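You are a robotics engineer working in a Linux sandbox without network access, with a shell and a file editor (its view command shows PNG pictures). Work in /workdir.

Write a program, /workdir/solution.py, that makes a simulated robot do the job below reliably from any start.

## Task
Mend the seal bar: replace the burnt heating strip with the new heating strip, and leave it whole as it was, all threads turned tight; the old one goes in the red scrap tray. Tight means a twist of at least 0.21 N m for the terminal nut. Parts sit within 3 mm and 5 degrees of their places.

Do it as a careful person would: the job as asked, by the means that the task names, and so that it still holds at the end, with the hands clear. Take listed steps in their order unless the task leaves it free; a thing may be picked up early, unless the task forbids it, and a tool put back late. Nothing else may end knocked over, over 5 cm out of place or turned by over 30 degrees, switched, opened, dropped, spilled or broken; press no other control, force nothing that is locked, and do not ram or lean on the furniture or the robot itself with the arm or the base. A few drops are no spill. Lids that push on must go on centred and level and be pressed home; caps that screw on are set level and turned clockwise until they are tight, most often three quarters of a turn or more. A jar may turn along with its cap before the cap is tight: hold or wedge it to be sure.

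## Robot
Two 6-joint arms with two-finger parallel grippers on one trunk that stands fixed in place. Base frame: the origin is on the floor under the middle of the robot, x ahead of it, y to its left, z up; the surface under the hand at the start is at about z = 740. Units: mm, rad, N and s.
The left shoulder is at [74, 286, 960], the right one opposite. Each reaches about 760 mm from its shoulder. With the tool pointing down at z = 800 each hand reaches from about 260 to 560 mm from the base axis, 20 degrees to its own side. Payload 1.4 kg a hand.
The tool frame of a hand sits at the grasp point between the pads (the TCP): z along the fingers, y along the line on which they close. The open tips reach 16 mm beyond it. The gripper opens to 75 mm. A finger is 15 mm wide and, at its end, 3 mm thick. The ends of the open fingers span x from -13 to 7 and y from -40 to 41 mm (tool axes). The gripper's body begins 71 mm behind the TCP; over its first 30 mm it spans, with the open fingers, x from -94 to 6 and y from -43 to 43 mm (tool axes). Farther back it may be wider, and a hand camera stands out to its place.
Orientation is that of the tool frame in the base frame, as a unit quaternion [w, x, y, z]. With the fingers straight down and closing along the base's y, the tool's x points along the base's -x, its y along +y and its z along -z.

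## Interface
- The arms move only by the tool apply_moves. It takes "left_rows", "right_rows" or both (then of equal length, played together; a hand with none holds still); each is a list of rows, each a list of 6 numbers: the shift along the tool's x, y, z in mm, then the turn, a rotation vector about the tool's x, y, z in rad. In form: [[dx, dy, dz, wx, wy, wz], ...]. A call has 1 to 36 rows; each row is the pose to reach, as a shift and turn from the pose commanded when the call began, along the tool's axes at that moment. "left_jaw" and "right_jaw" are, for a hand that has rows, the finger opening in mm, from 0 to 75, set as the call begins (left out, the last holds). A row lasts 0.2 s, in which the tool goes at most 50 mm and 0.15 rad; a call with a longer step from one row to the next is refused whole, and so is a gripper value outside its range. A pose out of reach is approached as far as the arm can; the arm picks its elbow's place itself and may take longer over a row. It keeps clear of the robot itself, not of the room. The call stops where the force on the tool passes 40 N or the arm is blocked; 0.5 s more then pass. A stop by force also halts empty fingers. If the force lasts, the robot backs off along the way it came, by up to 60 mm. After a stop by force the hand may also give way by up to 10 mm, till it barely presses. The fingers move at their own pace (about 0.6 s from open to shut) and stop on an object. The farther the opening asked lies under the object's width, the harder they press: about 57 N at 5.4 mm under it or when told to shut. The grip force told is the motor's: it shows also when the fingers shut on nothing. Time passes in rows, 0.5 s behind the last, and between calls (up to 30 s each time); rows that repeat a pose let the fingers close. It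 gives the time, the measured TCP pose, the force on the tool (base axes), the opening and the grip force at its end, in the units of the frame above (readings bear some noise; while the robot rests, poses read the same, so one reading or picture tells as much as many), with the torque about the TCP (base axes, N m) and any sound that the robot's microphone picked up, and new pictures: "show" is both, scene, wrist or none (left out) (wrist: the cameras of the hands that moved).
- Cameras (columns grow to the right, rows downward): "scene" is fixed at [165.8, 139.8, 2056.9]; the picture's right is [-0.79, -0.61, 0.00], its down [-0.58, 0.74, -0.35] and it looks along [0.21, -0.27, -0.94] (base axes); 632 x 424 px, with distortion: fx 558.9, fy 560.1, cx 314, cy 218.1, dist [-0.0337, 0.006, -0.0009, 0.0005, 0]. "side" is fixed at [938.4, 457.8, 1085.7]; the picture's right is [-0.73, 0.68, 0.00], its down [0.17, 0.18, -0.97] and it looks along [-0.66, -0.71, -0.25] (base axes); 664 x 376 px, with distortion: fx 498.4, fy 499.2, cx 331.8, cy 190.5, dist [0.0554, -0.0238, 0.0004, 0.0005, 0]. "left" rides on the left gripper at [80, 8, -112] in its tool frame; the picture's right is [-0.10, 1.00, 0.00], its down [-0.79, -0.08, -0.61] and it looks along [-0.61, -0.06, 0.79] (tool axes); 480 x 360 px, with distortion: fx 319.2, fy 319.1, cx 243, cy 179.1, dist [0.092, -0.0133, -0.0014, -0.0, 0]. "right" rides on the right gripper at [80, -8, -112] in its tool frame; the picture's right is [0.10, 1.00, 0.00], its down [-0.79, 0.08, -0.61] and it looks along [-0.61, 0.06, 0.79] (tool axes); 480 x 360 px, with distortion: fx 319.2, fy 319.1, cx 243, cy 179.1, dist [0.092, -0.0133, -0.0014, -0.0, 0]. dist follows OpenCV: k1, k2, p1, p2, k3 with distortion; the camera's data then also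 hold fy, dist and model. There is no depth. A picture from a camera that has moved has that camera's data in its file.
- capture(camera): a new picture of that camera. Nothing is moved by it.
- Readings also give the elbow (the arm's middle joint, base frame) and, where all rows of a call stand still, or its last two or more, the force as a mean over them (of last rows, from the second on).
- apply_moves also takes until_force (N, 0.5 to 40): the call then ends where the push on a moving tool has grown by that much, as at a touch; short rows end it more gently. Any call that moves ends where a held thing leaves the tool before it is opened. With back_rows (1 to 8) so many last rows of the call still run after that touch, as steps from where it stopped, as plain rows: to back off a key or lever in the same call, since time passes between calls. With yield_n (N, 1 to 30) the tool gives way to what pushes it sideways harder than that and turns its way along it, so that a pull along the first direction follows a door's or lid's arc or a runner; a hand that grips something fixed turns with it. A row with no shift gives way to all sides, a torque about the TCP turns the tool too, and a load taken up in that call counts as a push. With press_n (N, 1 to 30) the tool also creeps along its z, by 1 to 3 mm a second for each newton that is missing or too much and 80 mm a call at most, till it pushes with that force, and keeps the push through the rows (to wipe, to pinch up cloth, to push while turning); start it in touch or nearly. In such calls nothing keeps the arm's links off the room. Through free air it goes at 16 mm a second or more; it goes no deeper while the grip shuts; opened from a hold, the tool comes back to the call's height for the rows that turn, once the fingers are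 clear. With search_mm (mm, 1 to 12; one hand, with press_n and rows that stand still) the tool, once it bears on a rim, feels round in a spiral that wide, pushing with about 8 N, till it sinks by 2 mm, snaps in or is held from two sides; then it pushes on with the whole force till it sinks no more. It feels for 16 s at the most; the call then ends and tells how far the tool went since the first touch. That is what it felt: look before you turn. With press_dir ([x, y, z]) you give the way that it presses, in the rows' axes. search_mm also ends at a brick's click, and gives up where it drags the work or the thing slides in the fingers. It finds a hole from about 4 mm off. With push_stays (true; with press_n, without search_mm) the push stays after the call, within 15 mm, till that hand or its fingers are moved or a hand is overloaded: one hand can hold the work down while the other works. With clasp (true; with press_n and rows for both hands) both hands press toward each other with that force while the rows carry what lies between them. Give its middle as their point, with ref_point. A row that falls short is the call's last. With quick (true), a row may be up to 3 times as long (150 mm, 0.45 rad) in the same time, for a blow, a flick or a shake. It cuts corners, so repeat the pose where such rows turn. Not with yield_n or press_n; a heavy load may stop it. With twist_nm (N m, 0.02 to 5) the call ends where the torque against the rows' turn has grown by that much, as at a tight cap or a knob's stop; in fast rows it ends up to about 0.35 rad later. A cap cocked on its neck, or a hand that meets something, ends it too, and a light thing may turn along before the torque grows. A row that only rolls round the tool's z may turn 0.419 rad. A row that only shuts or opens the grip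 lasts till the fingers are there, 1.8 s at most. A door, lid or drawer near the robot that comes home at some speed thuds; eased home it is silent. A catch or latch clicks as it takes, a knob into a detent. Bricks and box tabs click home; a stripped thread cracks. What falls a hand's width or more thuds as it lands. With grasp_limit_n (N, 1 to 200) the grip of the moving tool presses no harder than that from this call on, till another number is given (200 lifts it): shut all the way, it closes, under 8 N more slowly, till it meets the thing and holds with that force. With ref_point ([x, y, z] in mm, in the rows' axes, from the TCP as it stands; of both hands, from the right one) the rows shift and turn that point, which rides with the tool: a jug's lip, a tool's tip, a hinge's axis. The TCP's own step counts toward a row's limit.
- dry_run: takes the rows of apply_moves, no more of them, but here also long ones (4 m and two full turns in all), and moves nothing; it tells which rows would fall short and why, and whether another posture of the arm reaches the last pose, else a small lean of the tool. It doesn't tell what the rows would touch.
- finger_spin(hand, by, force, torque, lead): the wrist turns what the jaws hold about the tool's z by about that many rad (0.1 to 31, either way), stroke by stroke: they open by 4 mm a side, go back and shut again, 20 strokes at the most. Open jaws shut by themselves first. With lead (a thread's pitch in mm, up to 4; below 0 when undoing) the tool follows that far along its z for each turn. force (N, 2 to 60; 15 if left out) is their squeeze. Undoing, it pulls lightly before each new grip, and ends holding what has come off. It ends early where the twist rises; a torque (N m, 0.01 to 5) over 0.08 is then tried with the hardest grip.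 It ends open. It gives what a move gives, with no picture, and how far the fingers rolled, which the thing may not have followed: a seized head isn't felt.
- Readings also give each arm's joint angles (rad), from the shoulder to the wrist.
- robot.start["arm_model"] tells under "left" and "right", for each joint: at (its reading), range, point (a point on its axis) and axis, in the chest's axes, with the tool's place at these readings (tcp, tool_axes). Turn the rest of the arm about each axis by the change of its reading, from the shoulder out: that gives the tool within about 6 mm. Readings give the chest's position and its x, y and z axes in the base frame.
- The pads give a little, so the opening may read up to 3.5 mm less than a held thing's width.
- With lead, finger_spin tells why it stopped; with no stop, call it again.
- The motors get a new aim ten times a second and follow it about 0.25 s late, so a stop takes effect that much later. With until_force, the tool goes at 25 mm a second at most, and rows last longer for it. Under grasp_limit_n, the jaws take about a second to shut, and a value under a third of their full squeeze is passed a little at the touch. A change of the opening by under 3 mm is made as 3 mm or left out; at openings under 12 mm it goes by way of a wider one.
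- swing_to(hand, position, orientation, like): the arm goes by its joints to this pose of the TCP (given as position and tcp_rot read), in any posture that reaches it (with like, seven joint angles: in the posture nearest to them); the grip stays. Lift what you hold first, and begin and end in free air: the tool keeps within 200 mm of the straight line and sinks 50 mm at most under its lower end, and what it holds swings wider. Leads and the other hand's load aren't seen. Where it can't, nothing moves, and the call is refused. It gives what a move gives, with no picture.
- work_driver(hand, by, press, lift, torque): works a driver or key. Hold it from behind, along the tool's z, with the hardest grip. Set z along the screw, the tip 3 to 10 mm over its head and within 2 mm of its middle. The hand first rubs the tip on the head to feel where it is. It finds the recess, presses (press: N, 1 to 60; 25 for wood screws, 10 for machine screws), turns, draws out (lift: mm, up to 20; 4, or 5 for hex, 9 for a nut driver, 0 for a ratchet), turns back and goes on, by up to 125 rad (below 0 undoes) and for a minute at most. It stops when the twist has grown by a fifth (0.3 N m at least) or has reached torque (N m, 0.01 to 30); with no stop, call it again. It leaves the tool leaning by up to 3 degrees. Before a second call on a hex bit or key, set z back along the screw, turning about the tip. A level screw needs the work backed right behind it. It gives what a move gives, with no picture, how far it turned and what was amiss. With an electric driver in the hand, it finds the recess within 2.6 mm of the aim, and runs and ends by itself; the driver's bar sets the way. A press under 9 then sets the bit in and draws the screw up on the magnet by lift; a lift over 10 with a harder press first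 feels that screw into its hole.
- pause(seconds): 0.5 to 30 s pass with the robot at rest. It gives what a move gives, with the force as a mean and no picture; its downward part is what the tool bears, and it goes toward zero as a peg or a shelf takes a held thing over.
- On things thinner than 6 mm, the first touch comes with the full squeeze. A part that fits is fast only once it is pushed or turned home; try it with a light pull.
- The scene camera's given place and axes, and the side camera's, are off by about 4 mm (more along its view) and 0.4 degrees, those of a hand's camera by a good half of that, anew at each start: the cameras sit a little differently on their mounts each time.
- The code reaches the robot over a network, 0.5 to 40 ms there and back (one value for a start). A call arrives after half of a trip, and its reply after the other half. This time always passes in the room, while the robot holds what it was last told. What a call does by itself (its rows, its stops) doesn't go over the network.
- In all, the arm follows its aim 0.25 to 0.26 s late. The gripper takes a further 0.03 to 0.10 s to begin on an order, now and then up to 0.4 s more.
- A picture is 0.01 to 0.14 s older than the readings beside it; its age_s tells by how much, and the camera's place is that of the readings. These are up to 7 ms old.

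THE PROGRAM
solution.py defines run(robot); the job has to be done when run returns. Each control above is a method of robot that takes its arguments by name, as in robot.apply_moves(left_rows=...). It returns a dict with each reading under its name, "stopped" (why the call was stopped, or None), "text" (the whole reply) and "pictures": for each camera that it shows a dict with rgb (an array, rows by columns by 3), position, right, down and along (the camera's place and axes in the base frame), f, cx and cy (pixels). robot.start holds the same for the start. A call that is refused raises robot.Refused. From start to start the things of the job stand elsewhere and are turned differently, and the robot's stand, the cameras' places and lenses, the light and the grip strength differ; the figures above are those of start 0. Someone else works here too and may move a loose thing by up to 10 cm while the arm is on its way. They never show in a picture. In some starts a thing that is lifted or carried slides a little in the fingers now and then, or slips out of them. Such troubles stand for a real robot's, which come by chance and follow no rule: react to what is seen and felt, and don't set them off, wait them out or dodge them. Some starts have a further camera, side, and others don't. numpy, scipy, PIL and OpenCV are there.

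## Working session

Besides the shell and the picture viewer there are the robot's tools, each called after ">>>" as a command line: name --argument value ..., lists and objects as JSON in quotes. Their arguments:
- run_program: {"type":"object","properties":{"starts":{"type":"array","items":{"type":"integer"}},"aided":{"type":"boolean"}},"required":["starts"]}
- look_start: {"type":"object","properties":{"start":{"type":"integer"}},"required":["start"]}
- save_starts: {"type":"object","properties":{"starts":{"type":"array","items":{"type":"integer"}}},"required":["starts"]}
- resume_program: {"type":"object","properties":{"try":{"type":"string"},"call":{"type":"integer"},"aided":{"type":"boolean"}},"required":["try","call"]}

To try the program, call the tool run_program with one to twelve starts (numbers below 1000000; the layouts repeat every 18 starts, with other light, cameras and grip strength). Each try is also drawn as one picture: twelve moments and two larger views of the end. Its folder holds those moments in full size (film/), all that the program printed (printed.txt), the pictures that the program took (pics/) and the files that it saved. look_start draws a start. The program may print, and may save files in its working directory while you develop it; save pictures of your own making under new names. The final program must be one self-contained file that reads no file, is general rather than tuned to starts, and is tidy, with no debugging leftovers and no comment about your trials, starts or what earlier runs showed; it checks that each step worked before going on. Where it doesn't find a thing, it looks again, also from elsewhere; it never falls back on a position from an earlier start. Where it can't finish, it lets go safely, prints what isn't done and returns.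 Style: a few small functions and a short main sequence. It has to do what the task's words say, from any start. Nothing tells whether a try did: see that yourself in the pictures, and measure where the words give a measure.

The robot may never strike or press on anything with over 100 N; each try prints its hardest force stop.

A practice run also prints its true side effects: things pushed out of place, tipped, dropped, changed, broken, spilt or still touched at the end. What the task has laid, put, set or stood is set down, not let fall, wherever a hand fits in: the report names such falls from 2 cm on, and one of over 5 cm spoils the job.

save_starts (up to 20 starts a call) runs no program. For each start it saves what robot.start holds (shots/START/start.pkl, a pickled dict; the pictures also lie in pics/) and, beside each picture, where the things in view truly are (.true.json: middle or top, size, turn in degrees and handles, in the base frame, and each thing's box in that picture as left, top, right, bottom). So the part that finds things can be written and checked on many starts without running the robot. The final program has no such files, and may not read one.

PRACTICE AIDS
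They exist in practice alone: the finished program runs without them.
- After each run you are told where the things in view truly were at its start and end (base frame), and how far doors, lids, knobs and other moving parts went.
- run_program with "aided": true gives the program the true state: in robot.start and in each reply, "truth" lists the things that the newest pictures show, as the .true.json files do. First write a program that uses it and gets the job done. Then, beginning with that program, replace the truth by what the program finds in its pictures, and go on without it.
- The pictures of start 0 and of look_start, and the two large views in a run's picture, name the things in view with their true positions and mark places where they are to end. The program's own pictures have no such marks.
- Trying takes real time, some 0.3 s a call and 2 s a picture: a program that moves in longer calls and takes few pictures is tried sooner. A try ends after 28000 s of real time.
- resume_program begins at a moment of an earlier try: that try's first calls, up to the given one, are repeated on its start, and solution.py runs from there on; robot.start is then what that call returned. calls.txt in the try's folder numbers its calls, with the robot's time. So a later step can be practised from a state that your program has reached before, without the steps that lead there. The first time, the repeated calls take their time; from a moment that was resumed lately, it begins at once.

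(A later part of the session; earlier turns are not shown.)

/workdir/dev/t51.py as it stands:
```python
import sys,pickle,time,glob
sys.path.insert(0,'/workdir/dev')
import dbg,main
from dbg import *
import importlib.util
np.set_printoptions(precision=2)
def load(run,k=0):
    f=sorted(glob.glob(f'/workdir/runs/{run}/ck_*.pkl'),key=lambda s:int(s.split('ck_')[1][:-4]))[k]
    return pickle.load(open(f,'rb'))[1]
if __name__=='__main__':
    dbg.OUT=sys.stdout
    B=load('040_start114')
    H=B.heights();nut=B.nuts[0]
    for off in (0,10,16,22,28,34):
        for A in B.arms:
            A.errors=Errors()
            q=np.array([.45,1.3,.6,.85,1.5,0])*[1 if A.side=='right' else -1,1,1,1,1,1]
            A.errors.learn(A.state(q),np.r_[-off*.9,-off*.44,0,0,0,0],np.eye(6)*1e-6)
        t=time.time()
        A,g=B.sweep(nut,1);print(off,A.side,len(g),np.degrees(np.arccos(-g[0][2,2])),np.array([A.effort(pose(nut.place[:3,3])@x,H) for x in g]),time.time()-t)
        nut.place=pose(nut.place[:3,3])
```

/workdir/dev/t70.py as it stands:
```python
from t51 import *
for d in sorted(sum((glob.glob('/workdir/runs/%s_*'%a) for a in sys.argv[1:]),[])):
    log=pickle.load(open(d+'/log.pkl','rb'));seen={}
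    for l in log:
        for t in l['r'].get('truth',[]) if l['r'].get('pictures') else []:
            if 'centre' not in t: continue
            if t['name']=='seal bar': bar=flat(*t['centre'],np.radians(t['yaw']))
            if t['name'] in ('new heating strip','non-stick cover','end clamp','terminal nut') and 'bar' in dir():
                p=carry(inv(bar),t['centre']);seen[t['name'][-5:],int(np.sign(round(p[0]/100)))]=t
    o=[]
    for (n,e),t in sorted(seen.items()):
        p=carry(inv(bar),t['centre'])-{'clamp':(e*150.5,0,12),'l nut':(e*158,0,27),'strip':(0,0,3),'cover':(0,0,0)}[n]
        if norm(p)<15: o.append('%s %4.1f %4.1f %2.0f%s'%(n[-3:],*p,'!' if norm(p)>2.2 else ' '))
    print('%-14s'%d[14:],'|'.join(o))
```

>>> run_program --starts '[3000,3001,3002,3003,3004,3005,3006,3007,3011,3012,3015,3016]' --aided true

```text
start 3000: the program ran to its end; ended at 1289 s after 516 calls; force stops 0; side effects: none; picture: runs/066_start3000/film.png
truly, at the start (base frame, mm): new heating strip middle [603.0, 47.0, 756.0], turned -78.0 degrees; non-stick cover middle [506.0, -35.0, 775.0], turned -90.0 degrees; end clamp middle [506.0, 116.0, 787.0], turned -90.0 degrees; end clamp middle [506.0, -185.0, 787.0], turned 90.0 degrees; terminal nut middle [506.0, 123.0, 802.0], turned -90.0 degrees; terminal nut middle [506.0, -193.0, 802.0], turned -90.0 degrees; scrap top [370.0, -81.0, 744.0], turned -90.0 degrees; dash type block middle [397.0, -498.0, 761.0], turned -90.0 degrees; figure six type block middle [463.0, -498.0, 761.0], turned -90.0 degrees; slash type block middle [463.0, -548.0, 761.0], turned -90.0 degrees; frame nut middle [366.0, -635.0, 748.0], turned 90.0 degrees; type tray middle [496.0, -523.0, 746.0], turned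 -90.0 degrees; figure eight type block middle [529.0, -498.0, 761.0], turned -90.0 degrees; figure two type block middle [529.0, -548.0, 761.0], turned -90.0 degrees; figure seven type block middle [595.0, -498.0, 761.0], turned -90.0 degrees; figure four type block middle [595.0, -548.0, 761.0], turned -90.0 degrees
truly, at the end (base frame, mm): new heating strip middle [507.0, -35.0, 778.0], turned -90.0 degrees; non-stick cover middle [507.0, -35.0, 775.0], turned -90.0 degrees; end clamp middle [507.0, 116.0, 787.0], turned -90.0 degrees; end clamp middle [506.0, -186.0, 787.0], turned 89.0 degrees; terminal nut middle [506.0, 123.0, 802.0], turned -154.0 degrees; terminal nut middle [506.0, -193.0, 802.0], turned -154.0 degrees; burnt heating strip middle [372.0, -82.0, 746.0], turned -91.0 degrees; scrap top [373.0, -78.0, 744.0], turned -90.0 degrees; dash type block middle [397.0, -498.0, 761.0], turned -90.0 degrees; slash type block middle [397.0, -548.0, 761.0], turned -90.0 degrees; frame nut middle [366.0, -635.0, 748.0], turned 90.0 degrees; figure six type block middle [463.0, -498.0, 761.0], turned -90.0 degrees; slash type block middle [463.0, -548.0, 761.0], turned -90.0 degrees
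the clamp has turned under the nut

start 3001: the program ran to its end; ended at 1732 s after 779 calls; force stops 1, the hardest at 40 N; side effects: none; picture: runs/066_start3001/film.png
truly, at the start (base frame, mm): new heating strip middle [494.0, -194.0, 756.0], turned -137.0 degrees; non-stick cover middle [439.0, -135.0, 775.0], turned -135.0 degrees; end clamp middle [546.0, -29.0, 787.0], turned -135.0 degrees; end clamp middle [333.0, -242.0, 787.0], turned 45.0 degrees; terminal nut middle [551.0, -23.0, 802.0], turned -135.0 degrees; terminal nut middle [327.0, -247.0, 802.0], turned -135.0 degrees; scrap top [316.0, -110.0, 744.0], turned -131.0 degrees; red scrap tray middle [316.0, -110.0, 752.0], turned -131.0 degrees; seal bar middle [439.0, -135.0, 775.0], turned -135.0 degrees; strip rest middle [511.0, -213.0, 747.0], turned -137.0 degrees; leaflet middle [601.0, -418.0, 873.0], turned -125.0 degrees; figure seven type block middle [175.0, -525.0, 761.0], turned -135.0 degrees; type tray middle [87.0, -473.0, 746.0], turned -135.0 degrees; figure two type block middle [93.0, -514.0, 761.0], turned -135.0 degrees; figure four type block middle [139.0, -561.0, 761.0], turned -135.0 degrees
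truly, at the end (base frame, mm): new heating strip middle [439.0, -136.0, 778.0], turned -135.0 degrees; non-stick cover middle [440.0, -135.0, 775.0], turned -135.0 degrees; end clamp middle [546.0, -30.0, 787.0], turned -136.0 degrees; end clamp middle [332.0, -242.0, 787.0], turned 45.0 degrees; terminal nut middle [551.0, -24.0, 802.0], turned -171.0 degrees; terminal nut middle [327.0, -247.0, 802.0], turned 88.0 degrees; burnt heating strip middle [317.0, -108.0, 746.0], turned -131.0 degrees; scrap top [317.0, -110.0, 744.0], turned -131.0 degrees; figure two type block middle [93.0, -514.0, 761.0], turned -135.0 degrees; slash type block middle [46.0, -467.0, 761.0], turned -135.0 degrees; figure eight type block middle [128.0, -479.0, 761.0], turned -135.0 degrees; figure four type block middle [139.0, -561.0, 761.0], turned -135.0 degrees; type tray middle [87.0, -473.0, 746.0], turned -135.0 degrees; figure seven type block middle [175.0, -525.0, 761.0], turned -135.0 degrees; type holder middle [-98.0, -658.0, 761.0], turned -135.0 degrees; clamp frame middle [4.0, -761.0, 750.0], turned -135.0 degrees
stopped in row 5 (right hand): the held thing left the tool; the commanded pose is now the measured one
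the terminal nut lies the wrong way up
stopped in row 8 (right hand): the held thing left the tool; the commanded pose is now the measured one
stopped in row 7 (right hand): the held thing left the tool; the commanded pose is now the measured one
the far end of the cover is not down
the far end of the cover is not down
the far end of the cover is not down
stopped in row 1 (right hand): the force on the tool passed its limit at 40 N (the readings are from after the stop); the commanded pose is now the measured one

start 3002: the program ran to its end; ended at 1154 s after 463 calls; force stops 0; side effects: none; picture: runs/066_start3002/film.png
truly, at the start (base frame, mm): new heating strip middle [541.0, -97.0, 756.0], turned -142.0 degrees; non-stick cover middle [439.0, -64.0, 775.0], turned -135.0 degrees; end clamp middle [546.0, 42.0, 787.0], turned -135.0 degrees; end clamp middle [333.0, -171.0, 787.0], turned 45.0 degrees; terminal nut middle [551.0, 47.0, 802.0], turned -135.0 degrees; terminal nut middle [327.0, -176.0, 802.0], turned -135.0 degrees; scrap top [326.0, -19.0, 744.0], turned -140.0 degrees; red scrap tray middle [326.0, -19.0, 752.0], turned -140.0 degrees; seal bar middle [439.0, -64.0, 775.0], turned -135.0 degrees; strip rest middle [557.0, -117.0, 747.0], turned -142.0 degrees; figure six type block middle [81.0, -361.0, 761.0], turned -135.0 degrees; leaflet middle [640.0, -315.0, 873.0], turned -131.0 degrees; figure eight type block middle [128.0, -408.0, 761.0], turned -135.0 degrees; dash type block middle [35.0, -315.0, 761.0], turned -135.0 degrees; figure seven type block middle [175.0, -455.0, 761.0], turned -135.0 degrees; type tray middle [87.0, -402.0, 746.0], turned -135.0 degrees
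truly, at the end (base frame, mm): new heating strip middle [439.0, -65.0, 778.0], turned -135.0 degrees; non-stick cover middle [439.0, -65.0, 775.0], turned -135.0 degrees; end clamp middle [546.0, 42.0, 787.0], turned -137.0 degrees; end clamp middle [332.0, -171.0, 787.0], turned 45.0 degrees; terminal nut middle [551.0, 47.0, 802.0], turned 128.0 degrees; terminal nut middle [327.0, -176.0, 802.0], turned 155.0 degrees; burnt heating strip middle [330.0, -21.0, 746.0], turned -140.0 degrees; scrap top [329.0, -24.0, 744.0], turned -139.0 degrees; figure four type block middle [139.0, -490.0, 761.0], turned -135.0 degrees; figure two type block middle [93.0, -443.0, 761.0], turned -135.0 degrees; figure seven type block middle [175.0, -455.0, 761.0], turned -135.0 degrees; figure eight type block middle [128.0, -408.0, 761.0], turned -135.0 degrees; type tray middle [87.0, -402.0, 746.0], turned -135.0 degrees; figure six type block middle [81.0, -361.0, 761.0], turned -135.0 degrees; dash type block middle [35.0, -315.0, 761.0], turned -135.0 degrees; type holder middle [-98.0, -588.0, 761.0], turned -135.0 degrees

start 3003: the program ran to its end; ended at 1246 s after 508 calls; force stops 0; side effects: none; picture: runs/066_start3003/film.png
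truly, at the start (base frame, mm): new heating strip middle [596.0, -240.0, 756.0], turned -127.0 degrees; non-stick cover middle [474.0, -171.0, 775.0], turned -135.0 degrees; end clamp middle [581.0, -64.0, 787.0], turned -135.0 degrees; end clamp middle [368.0, -277.0, 787.0], turned 45.0 degrees; terminal nut middle [586.0, -59.0, 802.0], turned -135.0 degrees; terminal nut middle [363.0, -282.0, 802.0], turned -135.0 degrees; scrap top [456.0, -1.0, 744.0], turned -130.0 degrees; red scrap tray middle [456.0, -1.0, 752.0], turned -130.0 degrees; seal bar middle [474.0, -171.0, 775.0], turned -135.0 degrees; figure six type block middle [117.0, -467.0, 761.0], turned -135.0 degrees; figure eight type block middle [163.0, -514.0, 761.0], turned -135.0 degrees; strip rest middle [616.0, -255.0, 747.0], turned -127.0 degrees
truly, at the end (base frame, mm): new heating strip middle [474.0, -170.0, 778.0], turned -135.0 degrees; non-stick cover middle [475.0, -169.0, 775.0], turned -135.0 degrees; end clamp middle [581.0, -64.0, 787.0], turned -135.0 degrees; end clamp middle [367.0, -278.0, 787.0], turned 44.0 degrees; terminal nut middle [586.0, -59.0, 802.0], turned 29.0 degrees; terminal nut middle [362.0, -282.0, 802.0], turned 171.0 degrees; burnt heating strip middle [455.0, -2.0, 746.0], turned -130.0 degrees; scrap top [456.0, 0.0, 744.0], turned -130.0 degrees; slash type block middle [81.0, -503.0, 761.0], turned -135.0 degrees; figure six type block middle [117.0, -467.0, 761.0], turned -135.0 degrees; figure two type block middle [128.0, -549.0, 761.0], turned -135.0 degrees; figure eight type block middle [163.0, -514.0, 761.0], turned -135.0 degrees; type tray middle [122.0, -508.0, 746.0], turned -135.0 degrees; figure four type block middle [175.0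, -596.0, 761.0], turned -135.0 degrees; figure seven type block middle [210.0, -561.0, 761.0], turned -135.0 degrees; frame nut middle [-49.0, -496.0, 748.0], turned 45.0 degrees
the clamp has turned under the nut

start 3004: the program ran to its end; ended at 1185 s after 475 calls; force stops 0; side effects: none; picture: runs/066_start3004/film.png
truly, at the start (base frame, mm): new heating strip middle [479.0, -227.0, 756.0], turned -141.0 degrees; non-stick cover middle [368.0, -206.0, 775.0], turned -135.0 degrees; end clamp middle [475.0, -99.0, 787.0], turned -135.0 degrees; end clamp middle [262.0, -312.0, 787.0], turned 45.0 degrees; terminal nut middle [480.0, -94.0, 802.0], turned -135.0 degrees; terminal nut middle [257.0, -318.0, 802.0], turned -135.0 degrees; scrap top [359.0, -60.0, 744.0], turned -137.0 degrees; seal bar middle [368.0, -206.0, 775.0], turned -135.0 degrees; strip rest middle [495.0, -247.0, 747.0], turned -141.0 degrees; red scrap tray middle [359.0, -60.0, 752.0], turned -137.0 degrees; leaflet middle [519.0, -480.0, 873.0], turned -136.0 degrees; figure eight type block middle [57.0, -549.0, 761.0], turned -135.0 degrees; figure six type block middle [10.0, -503.0, 761.0], turned -135.0 degrees; figure seven type block middle [104.0, -596.0, 761.0], turned -135.0 degrees; type tray middle [16.0, -544.0, 746.0], turned -135.0 degrees
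truly, at the end (base frame, mm): new heating strip middle [369.0, -206.0, 778.0], turned -135.0 degrees; non-stick cover middle [368.0, -208.0, 775.0], turned -135.0 degrees; end clamp middle [475.0, -100.0, 787.0], turned -137.0 degrees; end clamp middle [261.0, -313.0, 787.0], turned 43.0 degrees; terminal nut middle [480.0, -95.0, 802.0], turned -94.0 degrees; terminal nut middle [256.0, -318.0, 802.0], turned 173.0 degrees; burnt heating strip middle [358.0, -63.0, 746.0], turned -137.0 degrees; scrap top [360.0, -61.0, 744.0], turned -137.0 degrees; figure eight type block middle [57.0, -549.0, 761.0], turned -135.0 degrees; figure six type block middle [10.0, -503.0, 761.0], turned -135.0 degrees; figure seven type block middle [104.0, -596.0, 761.0], turned -135.0 degrees; figure two type block middle [22.0, -585.0, 761.0], turned -135.0 degrees; slash type block middle [-25.0, -538.0, 761.0], turned -135.0 degrees; type tray middle [16.0, -544.0, 746.0], turned -135.0 degrees; figure four type block middle [68.0, -631.0, 761.0], turned -135.0 degrees; slash type block middle [-72.0, -491.0, 761.0], turned -135.0 degrees
stopped in row 6 (right hand): the held thing left the tool; the commanded pose is now the measured one

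start 3005: the program ran to its end; ended at 1236 s after 492 calls; force stops 0; side effects: none; picture: runs/066_start3005/film.png
truly, at the start (base frame, mm): new heating strip middle [405.0, -215.0, 756.0], turned -137.0 degrees; non-stick cover middle [368.0, -135.0, 775.0], turned -135.0 degrees; end clamp middle [475.0, -29.0, 787.0], turned -135.0 degrees; end clamp middle [262.0, -242.0, 787.0], turned 45.0 degrees; terminal nut middle [480.0, -23.0, 802.0], turned -135.0 degrees; terminal nut middle [257.0, -247.0, 802.0], turned -135.0 degrees; scrap top [309.0, -32.0, 744.0], turned -131.0 degrees; strip rest middle [422.0, -233.0, 747.0], turned -137.0 degrees; red scrap tray middle [309.0, -32.0, 752.0], turned -131.0 degrees; seal bar middle [368.0, -135.0, 775.0], turned -135.0 degrees; leaflet middle [639.0, -287.0, 873.0], turned -133.0 degrees; figure seven type block middle [104.0, -525.0, 761.0], turned -135.0 degrees; type tray middle [16.0, -473.0, 746.0], turned -135.0 degrees
truly, at the end (base frame, mm): new heating strip middle [369.0, -135.0, 778.0], turned -135.0 degrees; non-stick cover middle [370.0, -134.0, 775.0], turned -135.0 degrees; end clamp middle [475.0, -28.0, 787.0], turned -135.0 degrees; end clamp middle [262.0, -242.0, 787.0], turned 45.0 degrees; terminal nut middle [480.0, -23.0, 802.0], turned 149.0 degrees; terminal nut middle [257.0, -247.0, 802.0], turned -177.0 degrees; burnt heating strip middle [308.0, -30.0, 746.0], turned -131.0 degrees; scrap top [305.0, -29.0, 744.0], turned -131.0 degrees; figure eight type block middle [57.0, -479.0, 761.0], turned -135.0 degrees; figure seven type block middle [104.0, -525.0, 761.0], turned -135.0 degrees; figure two type block middle [22.0, -514.0, 761.0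], turned -135.0 degrees; figure four type block middle [68.0, -561.0, 761.0], turned -135.0 degrees; type tray middle [16.0, -473.0, 746.0], turned -135.0 degrees; type holder middle [-169.0, -658.0, 761.0], turned -135.0 degrees; clamp frame middle [-67.0, -761.0, 750.0], turned -135.0 degrees; red scrap tray middle [305.0, -29.0, 752.0], turned -131.0 degrees
the cover is not midway between the studs

start 3006: the program ran to its end; ended at 1301 s after 538 calls; force stops 0; side effects: none; picture: runs/066_start3006/film.png
truly, at the start (base frame, mm): new heating strip middle [526.0, -239.0, 756.0], turned -132.0 degrees; non-stick cover middle [439.0, -206.0, 775.0], turned -135.0 degrees; end clamp middle [546.0, -99.0, 787.0], turned -135.0 degrees; end clamp middle [333.0, -312.0, 787.0], turned 45.0 degrees; terminal nut middle [551.0, -94.0, 802.0], turned -135.0 degrees; terminal nut middle [327.0, -318.0, 802.0], turned -135.0 degrees; scrap top [377.0, -72.0, 744.0], turned -139.0 degrees; seal bar middle [439.0, -206.0, 775.0], turned -135.0 degrees; red scrap tray middle [377.0, -72.0, 752.0], turned -139.0 degrees; strip rest middle [544.0, -256.0, 747.0], turned -132.0 degrees; leaflet middle [582.0, -495.0, 873.0], turned -142.0 degrees; figure eight type block middle [128.0, -549.0, 761.0], turned -135.0 degrees; figure six type block middle [81.0, -503.0, 761.0], turned -135.0 degrees; figure seven type block middle [175.0, -596.0, 761.0], turned -135.0 degrees; type tray middle [87.0, -544.0, 746.0], turned -135.0 degrees; figure two type block middle [93.0, -585.0, 761.0], turned -135.0 degrees
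truly, at the end (base frame, mm): new heating strip middle [438.0, -206.0, 778.0], turned -135.0 degrees; non-stick cover middle [438.0, -205.0, 775.0], turned -135.0 degrees; end clamp middle [546.0, -100.0, 787.0], turned -135.0 degrees; end clamp middle [332.0, -312.0, 787.0], turned 45.0 degrees; terminal nut middle [551.0, -95.0, 802.0], turned 37.0 degrees; terminal nut middle [327.0, -318.0, 802.0], turned 176.0 degrees; burnt heating strip middle [376.0, -73.0, 746.0], turned -139.0 degrees; scrap top [377.0, -72.0, 744.0], turned -138.0 degrees; figure six type block middle [81.0, -503.0, 761.0], turned -135.0 degrees; slash type block middle [46.0, -538.0, 761.0], turned -135.0 degrees; figure eight type block middle [128.0, -549.0, 761.0], turned -135.0 degrees; figure two type block middle [93.0, -585.0, 761.0], turned -135.0 degrees; slash type block middle [-1.0, -491.0, 761.0], turned -135.0 degrees; type tray middle [87.0, -544.0, 746.0], turned -135.0 degrees; figure seven type block middle [175.0, -596.0, 761.0], turned -135.0 degrees; figure four type block middle [139.0, -631.0, 761.0], turned -135.0 degrees
the clamp has turned under the nut
the clamp has turned under the nut

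start 3007: the program ran to its end; ended at 1389 s after 594 calls; force stops 5, the hardest at 45 N; side effects: none; picture: runs/066_start3007/film.png
truly, at the start (base frame, mm): new heating strip middle [451.0, -179.0, 756.0], turned -130.0 degrees; non-stick cover middle [439.0, -64.0, 775.0], turned -135.0 degrees; end clamp middle [546.0, 42.0, 787.0], turned -135.0 degrees; end clamp middle [333.0, -171.0, 787.0], turned 45.0 degrees; terminal nut middle [551.0, 47.0, 802.0], turned -135.0 degrees; terminal nut middle [327.0, -176.0, 802.0], turned -135.0 degrees; burnt heating strip middle [439.0, -64.0, 778.0], turned -135.0 degrees; scrap top [342.0, 28.0, 744.0], turned -135.0 degrees; red scrap tray middle [342.0, 28.0, 752.0], turned -135.0 degrees; seal bar middle [439.0, -64.0, 775.0], turned -135.0 degrees; strip rest middle [470.0, -195.0, 747.0], turned -130.0 degrees; figure seven type block middle [175.0, -455.0, 761.0], turned -135.0 degrees; leaflet middle [641.0, -307.0, 873.0], turned -131.0 degrees; type tray middle [87.0, -402.0, 746.0], turned -135.0 degrees; figure two type block middle [93.0, -443.0, 761.0], turned -135.0 degrees; figure four type block middle [139.0, -490.0, 761.0], turned -135.0 degrees
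truly, at the end (base frame, mm): new heating strip middle [439.0, -65.0, 778.0], turned -135.0 degrees; non-stick cover middle [439.0, -66.0, 775.0], turned -135.0 degrees; end clamp middle [547.0, 42.0, 787.0], turned -135.0 degrees; end clamp middle [333.0, -172.0, 787.0], turned 44.0 degrees; terminal nut middle [551.0, 47.0, 802.0], turned 129.0 degrees; terminal nut middle [327.0, -176.0, 802.0], turned 95.0 degrees; burnt heating strip middle [343.0, 26.0, 746.0], turned -135.0 degrees; scrap top [344.0, 25.0, 744.0], turned -135.0 degrees; figure two type block middle [93.0, -443.0, 761.0], turned -135.0 degrees; figure four type block middle [139.0, -490.0, 761.0], turned -135.0 degrees; figure seven type block middle [175.0, -455.0, 761.0], turned -135.0 degrees; type tray middle [87.0, -402.0, 746.0], turned -135.0 degrees; type holder middle [-98.0, -588.0, 761.0], turned -135.0 degrees; clamp frame middle [4.0, -690.0, 750.0], turned -135.0 degrees; leaflet middle [145.0, -831.0, 873.0], turned -135.0 degrees; red scrap tray middle [344.0, 25.0, 752.0], turned -135.0 degrees
the cover is not midway between the studs
the cover is not midway between the studs
the end clamp does not go down
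stopped in row 8 (right hand): the force on the tool passed its limit at 44 N (the readings are from after the stop); the commanded pose is now the measured one
stopped in row 8 (right hand): the force on the tool passed its limit at 43 N (the readings are from after the stop); the commanded pose is now the measured one
stopped in row 7 (right hand): the force on the tool passed its limit at 45 N (the readings are from after the stop); the commanded pose is now the measured one
stopped in row 7 (right hand): the force on the tool passed its limit at 43 N (the readings are from after the stop); the commanded pose is now the measured one
stopped in row 7 (right hand): the force on the tool passed its limit at 42 N (the readings are from after the stop); the commanded pose is now the measured one

start 3011: the program ran to its end; ended at 1434 s after 571 calls; force stops 0; side effects: none; picture: runs/066_start3011/film.png
truly, at the start (base frame, mm): new heating strip middle [436.0, 104.0, 756.0], turned -92.0 degrees; non-stick cover middle [356.0, 115.0, 775.0], turned -90.0 degrees; end clamp middle [356.0, 265.0, 787.0], turned -90.0 degrees; end clamp middle [356.0, -35.0, 787.0], turned 90.0 degrees; terminal nut middle [356.0, 273.0, 802.0], turned -90.0 degrees; terminal nut middle [356.0, -43.0, 802.0], turned -90.0 degrees; scrap top [238.0, -4.0, 744.0], turned -79.0 degrees; slash type block middle [313.0, -398.0, 761.0], turned -90.0 degrees; figure six type block middle [313.0, -348.0, 761.0], turned -90.0 degrees; dash type block middle [247.0, -348.0, 761.0], turned -90.0 degrees; figure two type block middle [379.0, -398.0, 761.0], turned -90.0 degrees; figure eight type block middle [379.0, -348.0, 761.0], turned -90.0 degrees; type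 tray middle [346.0, -373.0, 746.0], turned -90.0 degrees; figure four type block middle [445.0, -398.0, 761.0], turned -90.0 degrees; figure seven type block middle [445.0, -348.0, 761.0], turned -90.0 degrees; seal bar middle [356.0, 115.0, 775.0], turned -90.0 degrees
truly, at the end (base frame, mm): new heating strip middle [356.0, 115.0, 778.0], turned -90.0 degrees; non-stick cover middle [356.0, 118.0, 775.0], turned -90.0 degrees; end clamp middle [357.0, 266.0, 787.0], turned -90.0 degrees; end clamp middle [355.0, -36.0, 787.0], turned 92.0 degrees; terminal nut middle [357.0, 273.0, 802.0], turned -151.0 degrees; terminal nut middle [355.0, -43.0, 802.0], turned -151.0 degrees; burnt heating strip middle [243.0, -5.0, 746.0], turned -80.0 degrees; scrap top [240.0, 0.0, 744.0], turned -79.0 degrees; frame nut middle [216.0, -485.0, 748.0], turned 90.0 degrees; seal bar middle [356.0, 115.0, 775.0], turned -90.0 degrees; dash type block middle [247.0, -348.0, 761.0], turned -90.0 degrees; slash type block middle [313.0, -398.0, 761.0], turned -90.0 degrees; figure six type block middle [313.0, -348.0, 761.0], turned -90.0 degrees; strip rest middle [461.0, 104.0, 747.0], turned -91.0 degrees; type tray middle [346.0, -373.0, 746.0], turned -90.0 degrees; type holder middle [346.0, -635.0, 761.0], turned -90.0 degrees
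stopped in row 4 (right hand): the held thing left the tool; the commanded pose is now the measured one
stopped in row 7 (right hand): the held thing left the tool; the commanded pose is now the measured one
the clamp has turned under the nut

start 3012: the program ran to its end; ended at 1284 s after 558 calls; force stops 0; side effects: none; picture: runs/066_start3012/film.png
truly, at the start (base frame, mm): new heating strip middle [537.0, -245.0, 756.0], turned -132.0 degrees; non-stick cover middle [510.0, -135.0, 775.0], turned -135.0 degrees; end clamp middle [616.0, -29.0, 787.0], turned -135.0 degrees; end clamp middle [403.0, -242.0, 787.0], turned 45.0 degrees; terminal nut middle [622.0, -23.0, 802.0], turned -135.0 degrees; terminal nut middle [398.0, -247.0, 802.0], turned -135.0 degrees; burnt heating strip middle [510.0, -135.0, 778.0], turned -135.0 degrees; scrap top [457.0, 7.0, 744.0], turned -137.0 degrees; seal bar middle [510.0, -135.0, 775.0], turned -135.0 degrees; figure six type block middle [152.0, -432.0, 761.0], turned -135.0 degrees; strip rest middle [556.0, -261.0, 747.0], turned -132.0 degrees; figure eight type block middle [199.0, -479.0, 761.0], turned -135.0 degrees; type tray middle [158.0, -473.0, 746.0], turned -135.0 degrees; figure seven type block middle [245.0, -525.0, 761.0], turned -135.0 degrees; red scrap tray middle [457.0, 7.0, 752.0], turned -137.0 degrees; figure two type block middle [163.0, -514.0, 761.0], turned -135.0 degrees
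truly, at the end (base frame, mm): new heating strip middle [510.0, -135.0, 778.0], turned -135.0 degrees; non-stick cover middle [510.0, -135.0, 775.0], turned -135.0 degrees; end clamp middle [616.0, -29.0, 787.0], turned -136.0 degrees; end clamp middle [403.0, -242.0, 787.0], turned 46.0 degrees; terminal nut middle [622.0, -24.0, 802.0], turned 50.0 degrees; terminal nut middle [398.0, -247.0, 802.0], turned 178.0 degrees; burnt heating strip middle [460.0, 8.0, 746.0], turned -137.0 degrees; scrap top [459.0, 8.0, 744.0], turned -137.0 degrees; slash type block middle [117.0, -467.0, 761.0], turned -135.0 degrees; figure two type block middle [163.0, -514.0, 761.0], turned -135.0 degrees; figure six type block middle [152.0, -432.0, 761.0], turned -135.0 degrees; figure eight type block middle [199.0, -479.0, 761.0], turned -135.0 degrees; type tray middle [158.0, -473.0, 746.0], turned -135.0 degrees; figure four type block middle [210.0, -561.0, 761.0], turned -135.0 degrees; figure seven type block middle [245.0, -525.0, 761.0], turned -135.0 degrees; type holder middle [-28.0, -658.0, 761.0], turned -135.0 degrees
the end clamp does not go on

start 3015: the program ran to its end; ended at 1273 s after 526 calls; force stops 0; side effects: none; picture: runs/066_start3015/film.png
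truly, at the start (base frame, mm): new heating strip middle [503.0, -250.0, 756.0], turned -136.0 degrees; non-stick cover middle [368.0, -206.0, 775.0], turned -135.0 degrees; end clamp middle [475.0, -99.0, 787.0], turned -135.0 degrees; end clamp middle [262.0, -312.0, 787.0], turned 45.0 degrees; terminal nut middle [480.0, -94.0, 802.0], turned -135.0 degrees; terminal nut middle [257.0, -318.0, 802.0], turned -135.0 degrees; scrap top [343.0, -47.0, 744.0], turned -142.0 degrees; red scrap tray middle [343.0, -47.0, 752.0], turned -142.0 degrees; seal bar middle [368.0, -206.0, 775.0], turned -135.0 degrees; strip rest middle [520.0, -267.0, 747.0], turned -136.0 degrees; leaflet middle [673.0, -358.0, 873.0], turned -136.0 degrees; figure eight type block middle [57.0, -549.0, 761.0], turned -135.0 degrees; figure seven type block middle [104.0, -596.0, 761.0], turned -135.0 degrees; figure six type block middle [10.0, -503.0, 761.0], turned -135.0 degrees; type tray middle [16.0, -544.0, 746.0], turned -135.0 degrees
truly, at the end (base frame, mm): new heating strip middle [367.0, -206.0, 778.0], turned -135.0 degrees; non-stick cover middle [367.0, -206.0, 775.0], turned -135.0 degrees; end clamp middle [475.0, -100.0, 787.0], turned -135.0 degrees; end clamp middle [261.0, -312.0, 787.0], turned 46.0 degrees; terminal nut middle [480.0, -95.0, 802.0], turned -132.0 degrees; terminal nut middle [256.0, -318.0, 802.0], turned 169.0 degrees; burnt heating strip middle [342.0, -47.0, 746.0], turned -142.0 degrees; scrap top [342.0, -45.0, 744.0], turned -142.0 degrees; figure eight type block middle [57.0, -549.0, 761.0], turned -135.0 degrees; figure six type block middle [10.0, -503.0, 761.0], turned -135.0 degrees; figure seven type block middle [104.0, -596.0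, 761.0], turned -135.0 degrees; figure two type block middle [22.0, -585.0, 761.0], turned -135.0 degrees; slash type block middle [-25.0, -538.0, 761.0], turned -135.0 degrees; type tray middle [16.0, -544.0, 746.0], turned -135.0 degrees; figure four type block middle [68.0, -631.0, 761.0], turned -135.0 degrees; slash type block middle [-72.0, -491.0, 761.0], turned -135.0 degrees
the bar is not seen clearly
the clamp has turned under the nut

start 3016: the program ran to its end; ended at 1518 s after 632 calls; force stops 0; side effects: none; picture: runs/066_start3016/film.png
truly, at the start (base frame, mm): new heating strip middle [484.0, 62.0, 756.0], turned -90.0 degrees; non-stick cover middle [406.0, -35.0, 775.0], turned -90.0 degrees; end clamp middle [406.0, 116.0, 787.0], turned -90.0 degrees; end clamp middle [406.0, -185.0, 787.0], turned 90.0 degrees; terminal nut middle [406.0, 123.0, 802.0], turned -90.0 degrees; terminal nut middle [406.0, -193.0, 802.0], turned -90.0 degrees; burnt heating strip middle [406.0, -35.0, 778.0], turned -90.0 degrees; scrap top [296.0, -75.0, 744.0], turned -90.0 degrees; dash type block middle [297.0, -498.0, 761.0], turned -90.0 degrees; figure six type block middle [363.0, -498.0, 761.0], turned -90.0 degrees; slash type block middle [297.0, -548.0, 761.0], turned -90.0 degrees; slash type block middle [363.0, -548.0, 761.0], turned -90.0 degrees; figure eight type block middle [429.0, -498.0, 761.0], turned -90.0 degrees; type tray middle [396.0, -523.0, 746.0], turned -90.0 degrees; figure two type block middle [429.0, -548.0, 761.0], turned -90.0 degrees; frame nut middle [266.0, -635.0, 748.0], turned 90.0 degrees
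truly, at the end (base frame, mm): new heating strip middle [406.0, -35.0, 778.0], turned -90.0 degrees; non-stick cover middle [406.0, -35.0, 775.0], turned -90.0 degrees; end clamp middle [407.0, 117.0, 787.0], turned -90.0 degrees; end clamp middle [405.0, -186.0, 787.0], turned 91.0 degrees; terminal nut middle [407.0, 124.0, 802.0], turned -150.0 degrees; terminal nut middle [406.0, -192.0, 802.0], turned -152.0 degrees; burnt heating strip middle [296.0, -77.0, 746.0], turned -90.0 degrees; scrap top [295.0, -76.0, 744.0], turned -90.0 degrees; dash type block middle [297.0, -498.0, 761.0], turned -90.0 degrees; slash type block middle [297.0, -548.0, 761.0], turned -90.0 degrees; frame nut middle [266.0, -635.0, 748.0], turned 90.0 degrees; figure six type block middle [363.0, -498.0, 761.0], turned -90.0 degrees; slash type block middle [363.0, -548.0, 761.0], turned -90.0 degrees; type tray middle [396.0, -523.0, 746.0], turned -90.0 degrees; figure eight type block middle [429.0, -498.0, 761.0], turned -90.0 degrees; figure two type block middle [429.0, -548.0, 761.0], turned -90.0 degrees
stopped in row 10 (left hand): the held thing left the tool; the commanded pose is now the measured one
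stopped in row 4 (left hand): the held thing left the tool; the commanded pose is now the measured one
the fingers missed the burnt strip
the fingers missed the burnt strip
the burnt strip is not seen at its place
the clamp has turned under the nut
```

```bash
cd /workdir/dev && python t70.py 066; cat ../runs/066_start3011/printed.txt; ls ../runs/066_start3011 | grep -v "^ov_\|^ck_"; sed -n '/^STEP 8/,/^STEP 11/p' ../runs/066_start3011/dbg.txt | cut -c1-260
```

```text
066_start3000  amp -0.5  1.0  0 |amp  0.5  0.0  0 |ver  0.0  1.0  0 |nut  0.0  0.0  0 |nut  0.0  0.0  0 |rip  0.0  1.0  0 
066_start3001  amp -0.1  0.7  0 |amp  0.1 -0.7  0 |ver -1.4 -0.0  0 |ver -0.7 -0.7  0 |nut -0.4  0.0  0 |nut -0.3 -0.7  0 |rip  0.0  0.0  0 
066_start3002  amp -0.8  0.0  0 |amp  0.1 -0.7  0 |ver -0.7 -0.7  0 |ver  0.0  0.0  0 |nut -0.4  0.0  0 |nut -0.3 -0.7  0 |rip  0.0  0.0  0 
066_start3003  amp -0.1  0.7  0 |amp  1.5  0.7  0 |ver -1.4 -0.0  0 |nut  0.3  0.7  0 |nut  0.4 -0.0  0 |rip  0.0  0.0  0 
066_start3004  amp -0.1  0.7  0 |amp  0.8 -0.0  0 |ver  1.4  1.4  0 |ver  0.0 -0.0  0 |nut  0.3  0.7  0 |nut  0.4 -0.0  0 |rip -0.7  0.7  0 
066_start3005  amp -0.1 -0.7  0 |amp  0.8 -0.0  0 |ver  0.7 -0.7  0 |ver -1.4  0.0  0 |nut  0.3 -0.7  0 |nut  0.4 -0.0  0 |rip  0.0 -0.0  0 
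066_start3006  amp -0.1  0.7  0 |amp  0.1 -0.7  0 |ver  0.0 -1.4  0 |nut  0.3  0.7  0 |nut  0.4 -0.0  0 |rip  0.7 -0.7  0 
066_start3007  amp -1.5  0.7  0 |amp  0.1  0.7  0 |ver -0.7 -0.7  0 |ver  0.7  0.7  0 |nut -0.4  0.0  0 |nut -0.3 -0.7  0 |rip  0.0  0.0  0 
066_start3011  amp -0.5  1.0  0 |amp  0.5 -1.0  0 |ver  0.0  0.0  0 |ver -3.0  0.0  0!|nut -0.0  1.0  0 |nut  0.0 -1.0  0 |rip  0.0  0.0  0 
066_start3012  amp  0.6  0.0  0 |amp  0.8 -0.0  0 |ver  0.0 -0.0  0 |nut  0.3  0.7  0 |nut  0.4 -0.0  0 |rip  0.0 -0.0  0 
066_start3015  amp -0.1  0.7  0 |amp  0.1 -0.7  0 |ver  0.7 -0.7  0 |ver  0.0 -0.0  0 |nut  0.3  0.7  0 |nut  0.4 -0.0  0 |rip  0.7 -0.7  0 
066_start3016  amp -0.5  1.0  0 |amp  1.5 -1.0  0 |ver  1.0  0.0  0 |nut  0.0  1.0  0 |nut  0.0  0.0  0 |rip  1.0  0.0  0 
stopped in row 4 (right hand): the held thing left the tool; the commanded pose is now the measured one
stopped in row 7 (right hand): the held thing left the tool; the commanded pose is now the measured one
the clamp has turned under the nut
calls.txt
dbg.txt
film
film.png
fits.pkl
log.pkl
pics
printed.txt
solution.py
STEP 8 put the cover back n=273 t=0
  plan 0.4s cost 0.9 right lean 30 grip [-125.6    0.    17.7] to [352.2 117.9 767. ] 90
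  plan 0.4s cost 0.9 right lean 30 grip [-125.6    0.    17.7] to [352.2 117.9 767. ] 90
  plan 0.3s cost 0.9 right lean 30 grip [-125.6    0.    17.7] to [352.2 117.9 767. ] 90
  look 277  | jig 0.72/0.71/0.66 arm(-0.8 1.1 -0.1|0.0 0.1 0.1) | seal bar 0.64 -0.2 0.0 0.0 0.0° | cover 0.74 0.2 -1.9 0.0 0.2°
  look 279  | jig 0.82/0.78 arm(0.3 -0.3 -0.0|-0.0 -0.0 -0.0) | seal bar 0.78 -0.3 0.0 0.0 0.1° | cover 0.61 -0.0 -0.3 0.0 -0.0°
    move 280 r (0.5 0.3 -0.3|0.0 0.2 -0.2) F [0.4 0.  1. ] M -0.02 jaw 38.1
    move 281 r  F [0.9 0.7 1. ] M -0.01 jaw 21.1
    move 282 r (-0.4 -1.5 -3.1|0.0 0.3 0.0) F [-0.2 -0.3 -2.2] M 0.00 jaw 21.1
  look 283  | jig 0.74/0.74/0.70 arm(0.3 -0.6 -0.4|-0.0 0.0 -0.1) | seal bar 0.61 -0.6 0.1 0.0 -0.0° | load 0.67(-1.2 -0.0 -0.1|-0.2 -0.0 -0.4)
  look 285  | jig 0.73/0.77/0.69 arm(1.4 -0.9 0.4|0.0 -0.1 -0.3) | seal bar 0.74 0.2 -0.3 0.0 -0.2° | load 0.66(-1.1 0.0 -0.3|-0.2 0.0 -0.4) at [147.7  -0.   97.1] far [-140.2   -0.9  103. ]
  look 287  | jig 0.75/0.73/0.74 arm(0.2 -0.7 -0.0|-0.1 0.0 -0.2) | seal bar 0.75 0.2 0.3 0.0 -0.1° | load 0.64/0.65(-1.2 0.0 -0.2|-0.2 0.0 -0.3) at [146.5  -3.1  52.2] far [-141.5   -2.9   58.2]
    at [ 0.9  8.4 -1.6] [144.6   5.8  12.3]
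    at [-1.   0.7 -9.2] [142.8  -0.5   2.2]
    move 290 r (0.4 1.1 0.3|0.0 -0.0 -0.1) F [-0.5 -1.2  0.4] M -0.01 jaw 21.1
    move 291 r (1.2 1.1 2.1|0.1 -0.0 -0.2) F [0.7 2.6 4. ] M -0.07 jaw 21.1
  held 292  | load 0.69(-0.6 0.0 0.1|-0.1 -0.0 -0.2)
    at [ 1.3 -1.1  0. ] [145.3  -2.9   1. ]
  look 293  | jig 0.60/0.60/0.64 arm(-1.2 1.0 -0.1|-0.0 0.0 0.2) | seal bar 0.66 0.3 0.4 0.0 -0.0° | cover 0.52 -0.1 0.5 0.0 0.0°
    at [0.5 0.  0. ] [144.5   0.2   0. ]
  look 296  | jig 0.64/0.65/0.76 arm(-0.2 0.4 -0.1|0.0 0.0 0.1) | seal bar 0.69 0.2 0.4 0.0 0.0° | cover 0.85 0.9 1.5 -0.0 -0.4°
    at [2.  0.1 0. ] [146.   -1.6   0. ]
  look 301  | jig 0.78/0.85 arm(0.1 0.3 0.1|0.0 0.0 -0.1) | seal bar 0.69 0.3 0.1 0.0 0.1°
  far end 0.83 [-1.7  0.3 -0.7]
  truth [('new heati', [357.0, 115.0, 778.0], -90.0, 0), ('non-stick', [357.0, 115.0, 775.0], -90.0, 0), ('end clamp', [371.0, 379.0, 747.0], 22.0, 0), ('end clamp', [368.0, -130.0, 747.0], 22.0, 0), ('terminal ', [424.0, 346.0, 748.0], -137.0, 0), ('terminal 
STEP 9 put a clamp back n=301 t=0
  plan 0.5s cost 0.4 right lean 0 grip [ 0.8  0.  16.7] to [353.8 -40.2 780. ] 90
  plan 0.4s cost 0.4 right lean 0 grip [ 0.8  0.  16.7] to [353.8 -40.2 780. ] 90
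  look 305  | jig 0.74/0.74/0.79 arm(0.4 0.1 0.3|0.1 -0.1 -0.0) | seal bar 0.64 0.3 -0.2 0.0 0.0° | end clamp 0.63 -0.0 0.0 0.0 -0.0°
  look 307  | jig 0.65/0.67/0.72 arm(-0.2 -0.4 -0.1|-0.0 0.1 -0.1) | seal bar 0.72 0.2 -0.2 0.0 0.1° | end clamp 0.66 -0.1 0.0 0.0 -0.2°
    move 308 r (1.4 0.0 -0.8|-0.0 -0.0 -0.2) F [-0.6  0.1  3. ] M -0.02 jaw 42.1
    move 309 r  F [-0.6 -0.9  3. ] M -0.06 jaw 25.1
    move 310 r (0.5 -0.7 -1.1|0.0 0.0 -0.0) F [-1.1 -0.4 -2.1] M -0.02 jaw 25.1
  look 311  | jig 0.74/0.75/0.79 arm(0.7 -0.3 0.3|0.0 -0.1 -0.1) | seal bar 0.62 0.2 -0.2 0.0 -0.0° | load 0.66(0.1 0.1 0.7|0.0 0.2 -0.0) at [248.2   6.5  88.5]
  look 313  | jig 0.74/0.75/0.80 arm(-0.1 0.6 0.1|0.0 -0.0 0.1) | seal bar 0.68 0.4 -0.5 -0.0 -0.0° | load 0.62/0.67(-0.2 -0.0 0.6|0.0 0.1 -0.0) at [155.1   0.7  94.8]
  look 315  | jig 0.79/0.79 arm(-0.6 0.3 -0.4|-0.0 0.1 0.1) | seal bar 0.69 0.2 -0.4 0.0 0.1° | load 0.63/0.68(0.1 0.1 0.7|0.0 0.1 0.0) at [157.   -0.9  72.3]
    at [ 1.2  6.3 -0.8] 
    at [ 0.1 -0.4 -6.7] 
    at [ 0.6 -0.2  0.1] 
    at [ 0.1 -0.2 -0.3] 
    at [ 0.3 -0.6  0. ] 
    at [ 1.3  1.1 -7.2] 
    move 322 r (1.1 0.8 3.1|0.2 -0.0 -0.2) F [0.6 1.4 3.5] M -0.03 jaw 25.1
  held 323  | load 0.64/0.71(-0.0 -0.0 0.6|-0.0 0.1 0.0)
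    at [ 0.1 -0.  -0.3] 
  look 326  | jig 0.79/0.78 arm(-0.0 -0.1 -0.4|-0.0 0.0 0.0) | seal bar 0.69 0.5 -0.3 0.0 -0.0° | end clamp 0.65 -0.1 0.3 0.0 0.0°
  truth [('new heati', [357.0, 115.0, 778.0], -90.0, 0), ('non-stick', [357.0, 115.0, 775.0], -90.0, 0), ('end clamp', [371.0, 379.0, 747.0], 22.0, 0), ('end clamp', [356.0, -36.0, 787.0], 90.0, 0), ('terminal ', [424.0, 346.0, 748.0], -137.0, 0), ('terminal '
STEP 10 put a clamp back n=326 t=0
  plan 0.2s cost 0.8 left lean 0 grip [ 0.8  0.  16.7] to [352.1 275.3 780. ] -90
  plan 0.2s cost 0.8 left lean 0 grip [ 0.8  0.  16.7] to [352.1 275.3 780. ] -90
  look 331  | jig 0.65/0.66/0.70 arm(-0.0 -0.9 -0.0|-0.1 0.0 -0.1) | seal bar 0.47 0.2 -0.1 0.0 -0.0° | end clamp 0.62 -0.1 -0.4 0.0 0.1°
  look 333  | jig 0.55/0.69/0.68 arm(-0.0 0.0 -0.2|-0.0 0.0 0.0) | seal bar 0.47 | end clamp 0.74 0.4 -0.0 0.0 -0.2°
    move 334 l (-2.6 -0.8 -0.6|-0.4 0.6 -0.0) F [-1.9 -0.6  2.7] M 0.04 jaw 42.4
    move 335 l  F [-1.   0.3  2.3] M 0.01 jaw 25.4
    move 336 l (0.8 -1.2 -1.5|-0.0 0.2 -0.1) F [-0.4  0.8 -1.4] M -0.03 jaw 25.4
  look 337  | jig 0.62/0.63/0.70 arm(0.0 0.4 0.1|0.0 -0.0 0.1) | seal bar 0.45 | load 0.67(0.1 0.1 0.7|0.0 0.2 -0.2) at [-261.2    9.8   87.9]
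  look 339  | jig 0.70/0.70/0.75 arm(-0.1 0.1 -0.2|0.1 0.1 0.0) | seal bar 0.61 0.3 0.2 0.0 0.0° | load 0.52/0.77(-2.0 -0.3 3.7|0.0 -1.9 -0.1) at [-152.9    0.3   90.9]
  look 341  | jig 0.75/0.75/0.77 arm(0.1 0.0 -0.2|-0.0 0.0 0.0) | seal bar 0.67 0.1 0.2 0.0 0.0° | load 0.68(0.0 -0.0 0.0|0.0 -0.0 -0.1) at [-156.7    0.7   71.5]
    at [ 1.1  6.4 -4.3] 
    at [ 0.5  0.6 -1.2] 
    at [-0.5  0.6 -1.4] 
    at [ 2.1 -0.3 -6. ] 
    at [ 1.7 -0.4 -1.4] 
    at [ 1.9  0.5 -1.4] 
    at [ 2.5 -0.8 -2.7] 
    at [ 1.9  0.7 -1.3] 
    at [ 1.3  0.8 -1.4] 
    at [ 3.7 -1.5 -1.6] 
    at [ 0.5  0.8 -1.3] 
    at [ 1.9 -1.4 -1.3] 
    at [ 3.3 -1.3 -1.4] 
    at [ 2.2 -0.1 -1.3] 
    at [ 3.4 -1.6 -1.3] 
    at [ 1.4  0.5 -1.4] 
    at [ 0.9 -0.1 -1.5] 
    at [ 4.  -1.6 -1.5] 
    at [ 0.3  0.7 -1.4] 
    at [ 2.5 -1.4 -1.4] 
    at [ 3.7 -0.4 -7.2] 
    move 363 l (-0.7 -0.2 2.0|-0.3 -0.2 -0.0) F [-1.8 -0.7  4.1] M 0.04 jaw 25.4
  held 364  | load 0.67(-0.3 0.1 0.1|-0.0 0.0 0.1)
    at [ 1.5  0.4 -1.6] 
  look 367  | jig 0.70/0.69/0.73 arm(-0.0 0.1 -0.1|0.0 -0.0 0.1) | seal bar 0.69 0.1 0.6 0.0 -0.1° | end clamp 0.59 -0.0 -0.4 0.0 -0.0°
  truth [('new heati', [357.0, 115.0, 778.0], -90.0, 0), ('non-stick', [357.0, 115.0, 775.0], -90.0, 0), ('end clamp', [357.0, 267.0, 787.0], -90.0, 0), ('end clamp', [356.0, -35.0, 787.0], 90.0, 0), ('terminal ', [424.0, 346.0, 748.0], -137.0, 0), ('terminal 
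STEP 11 put a nut back n=367 t=0
```

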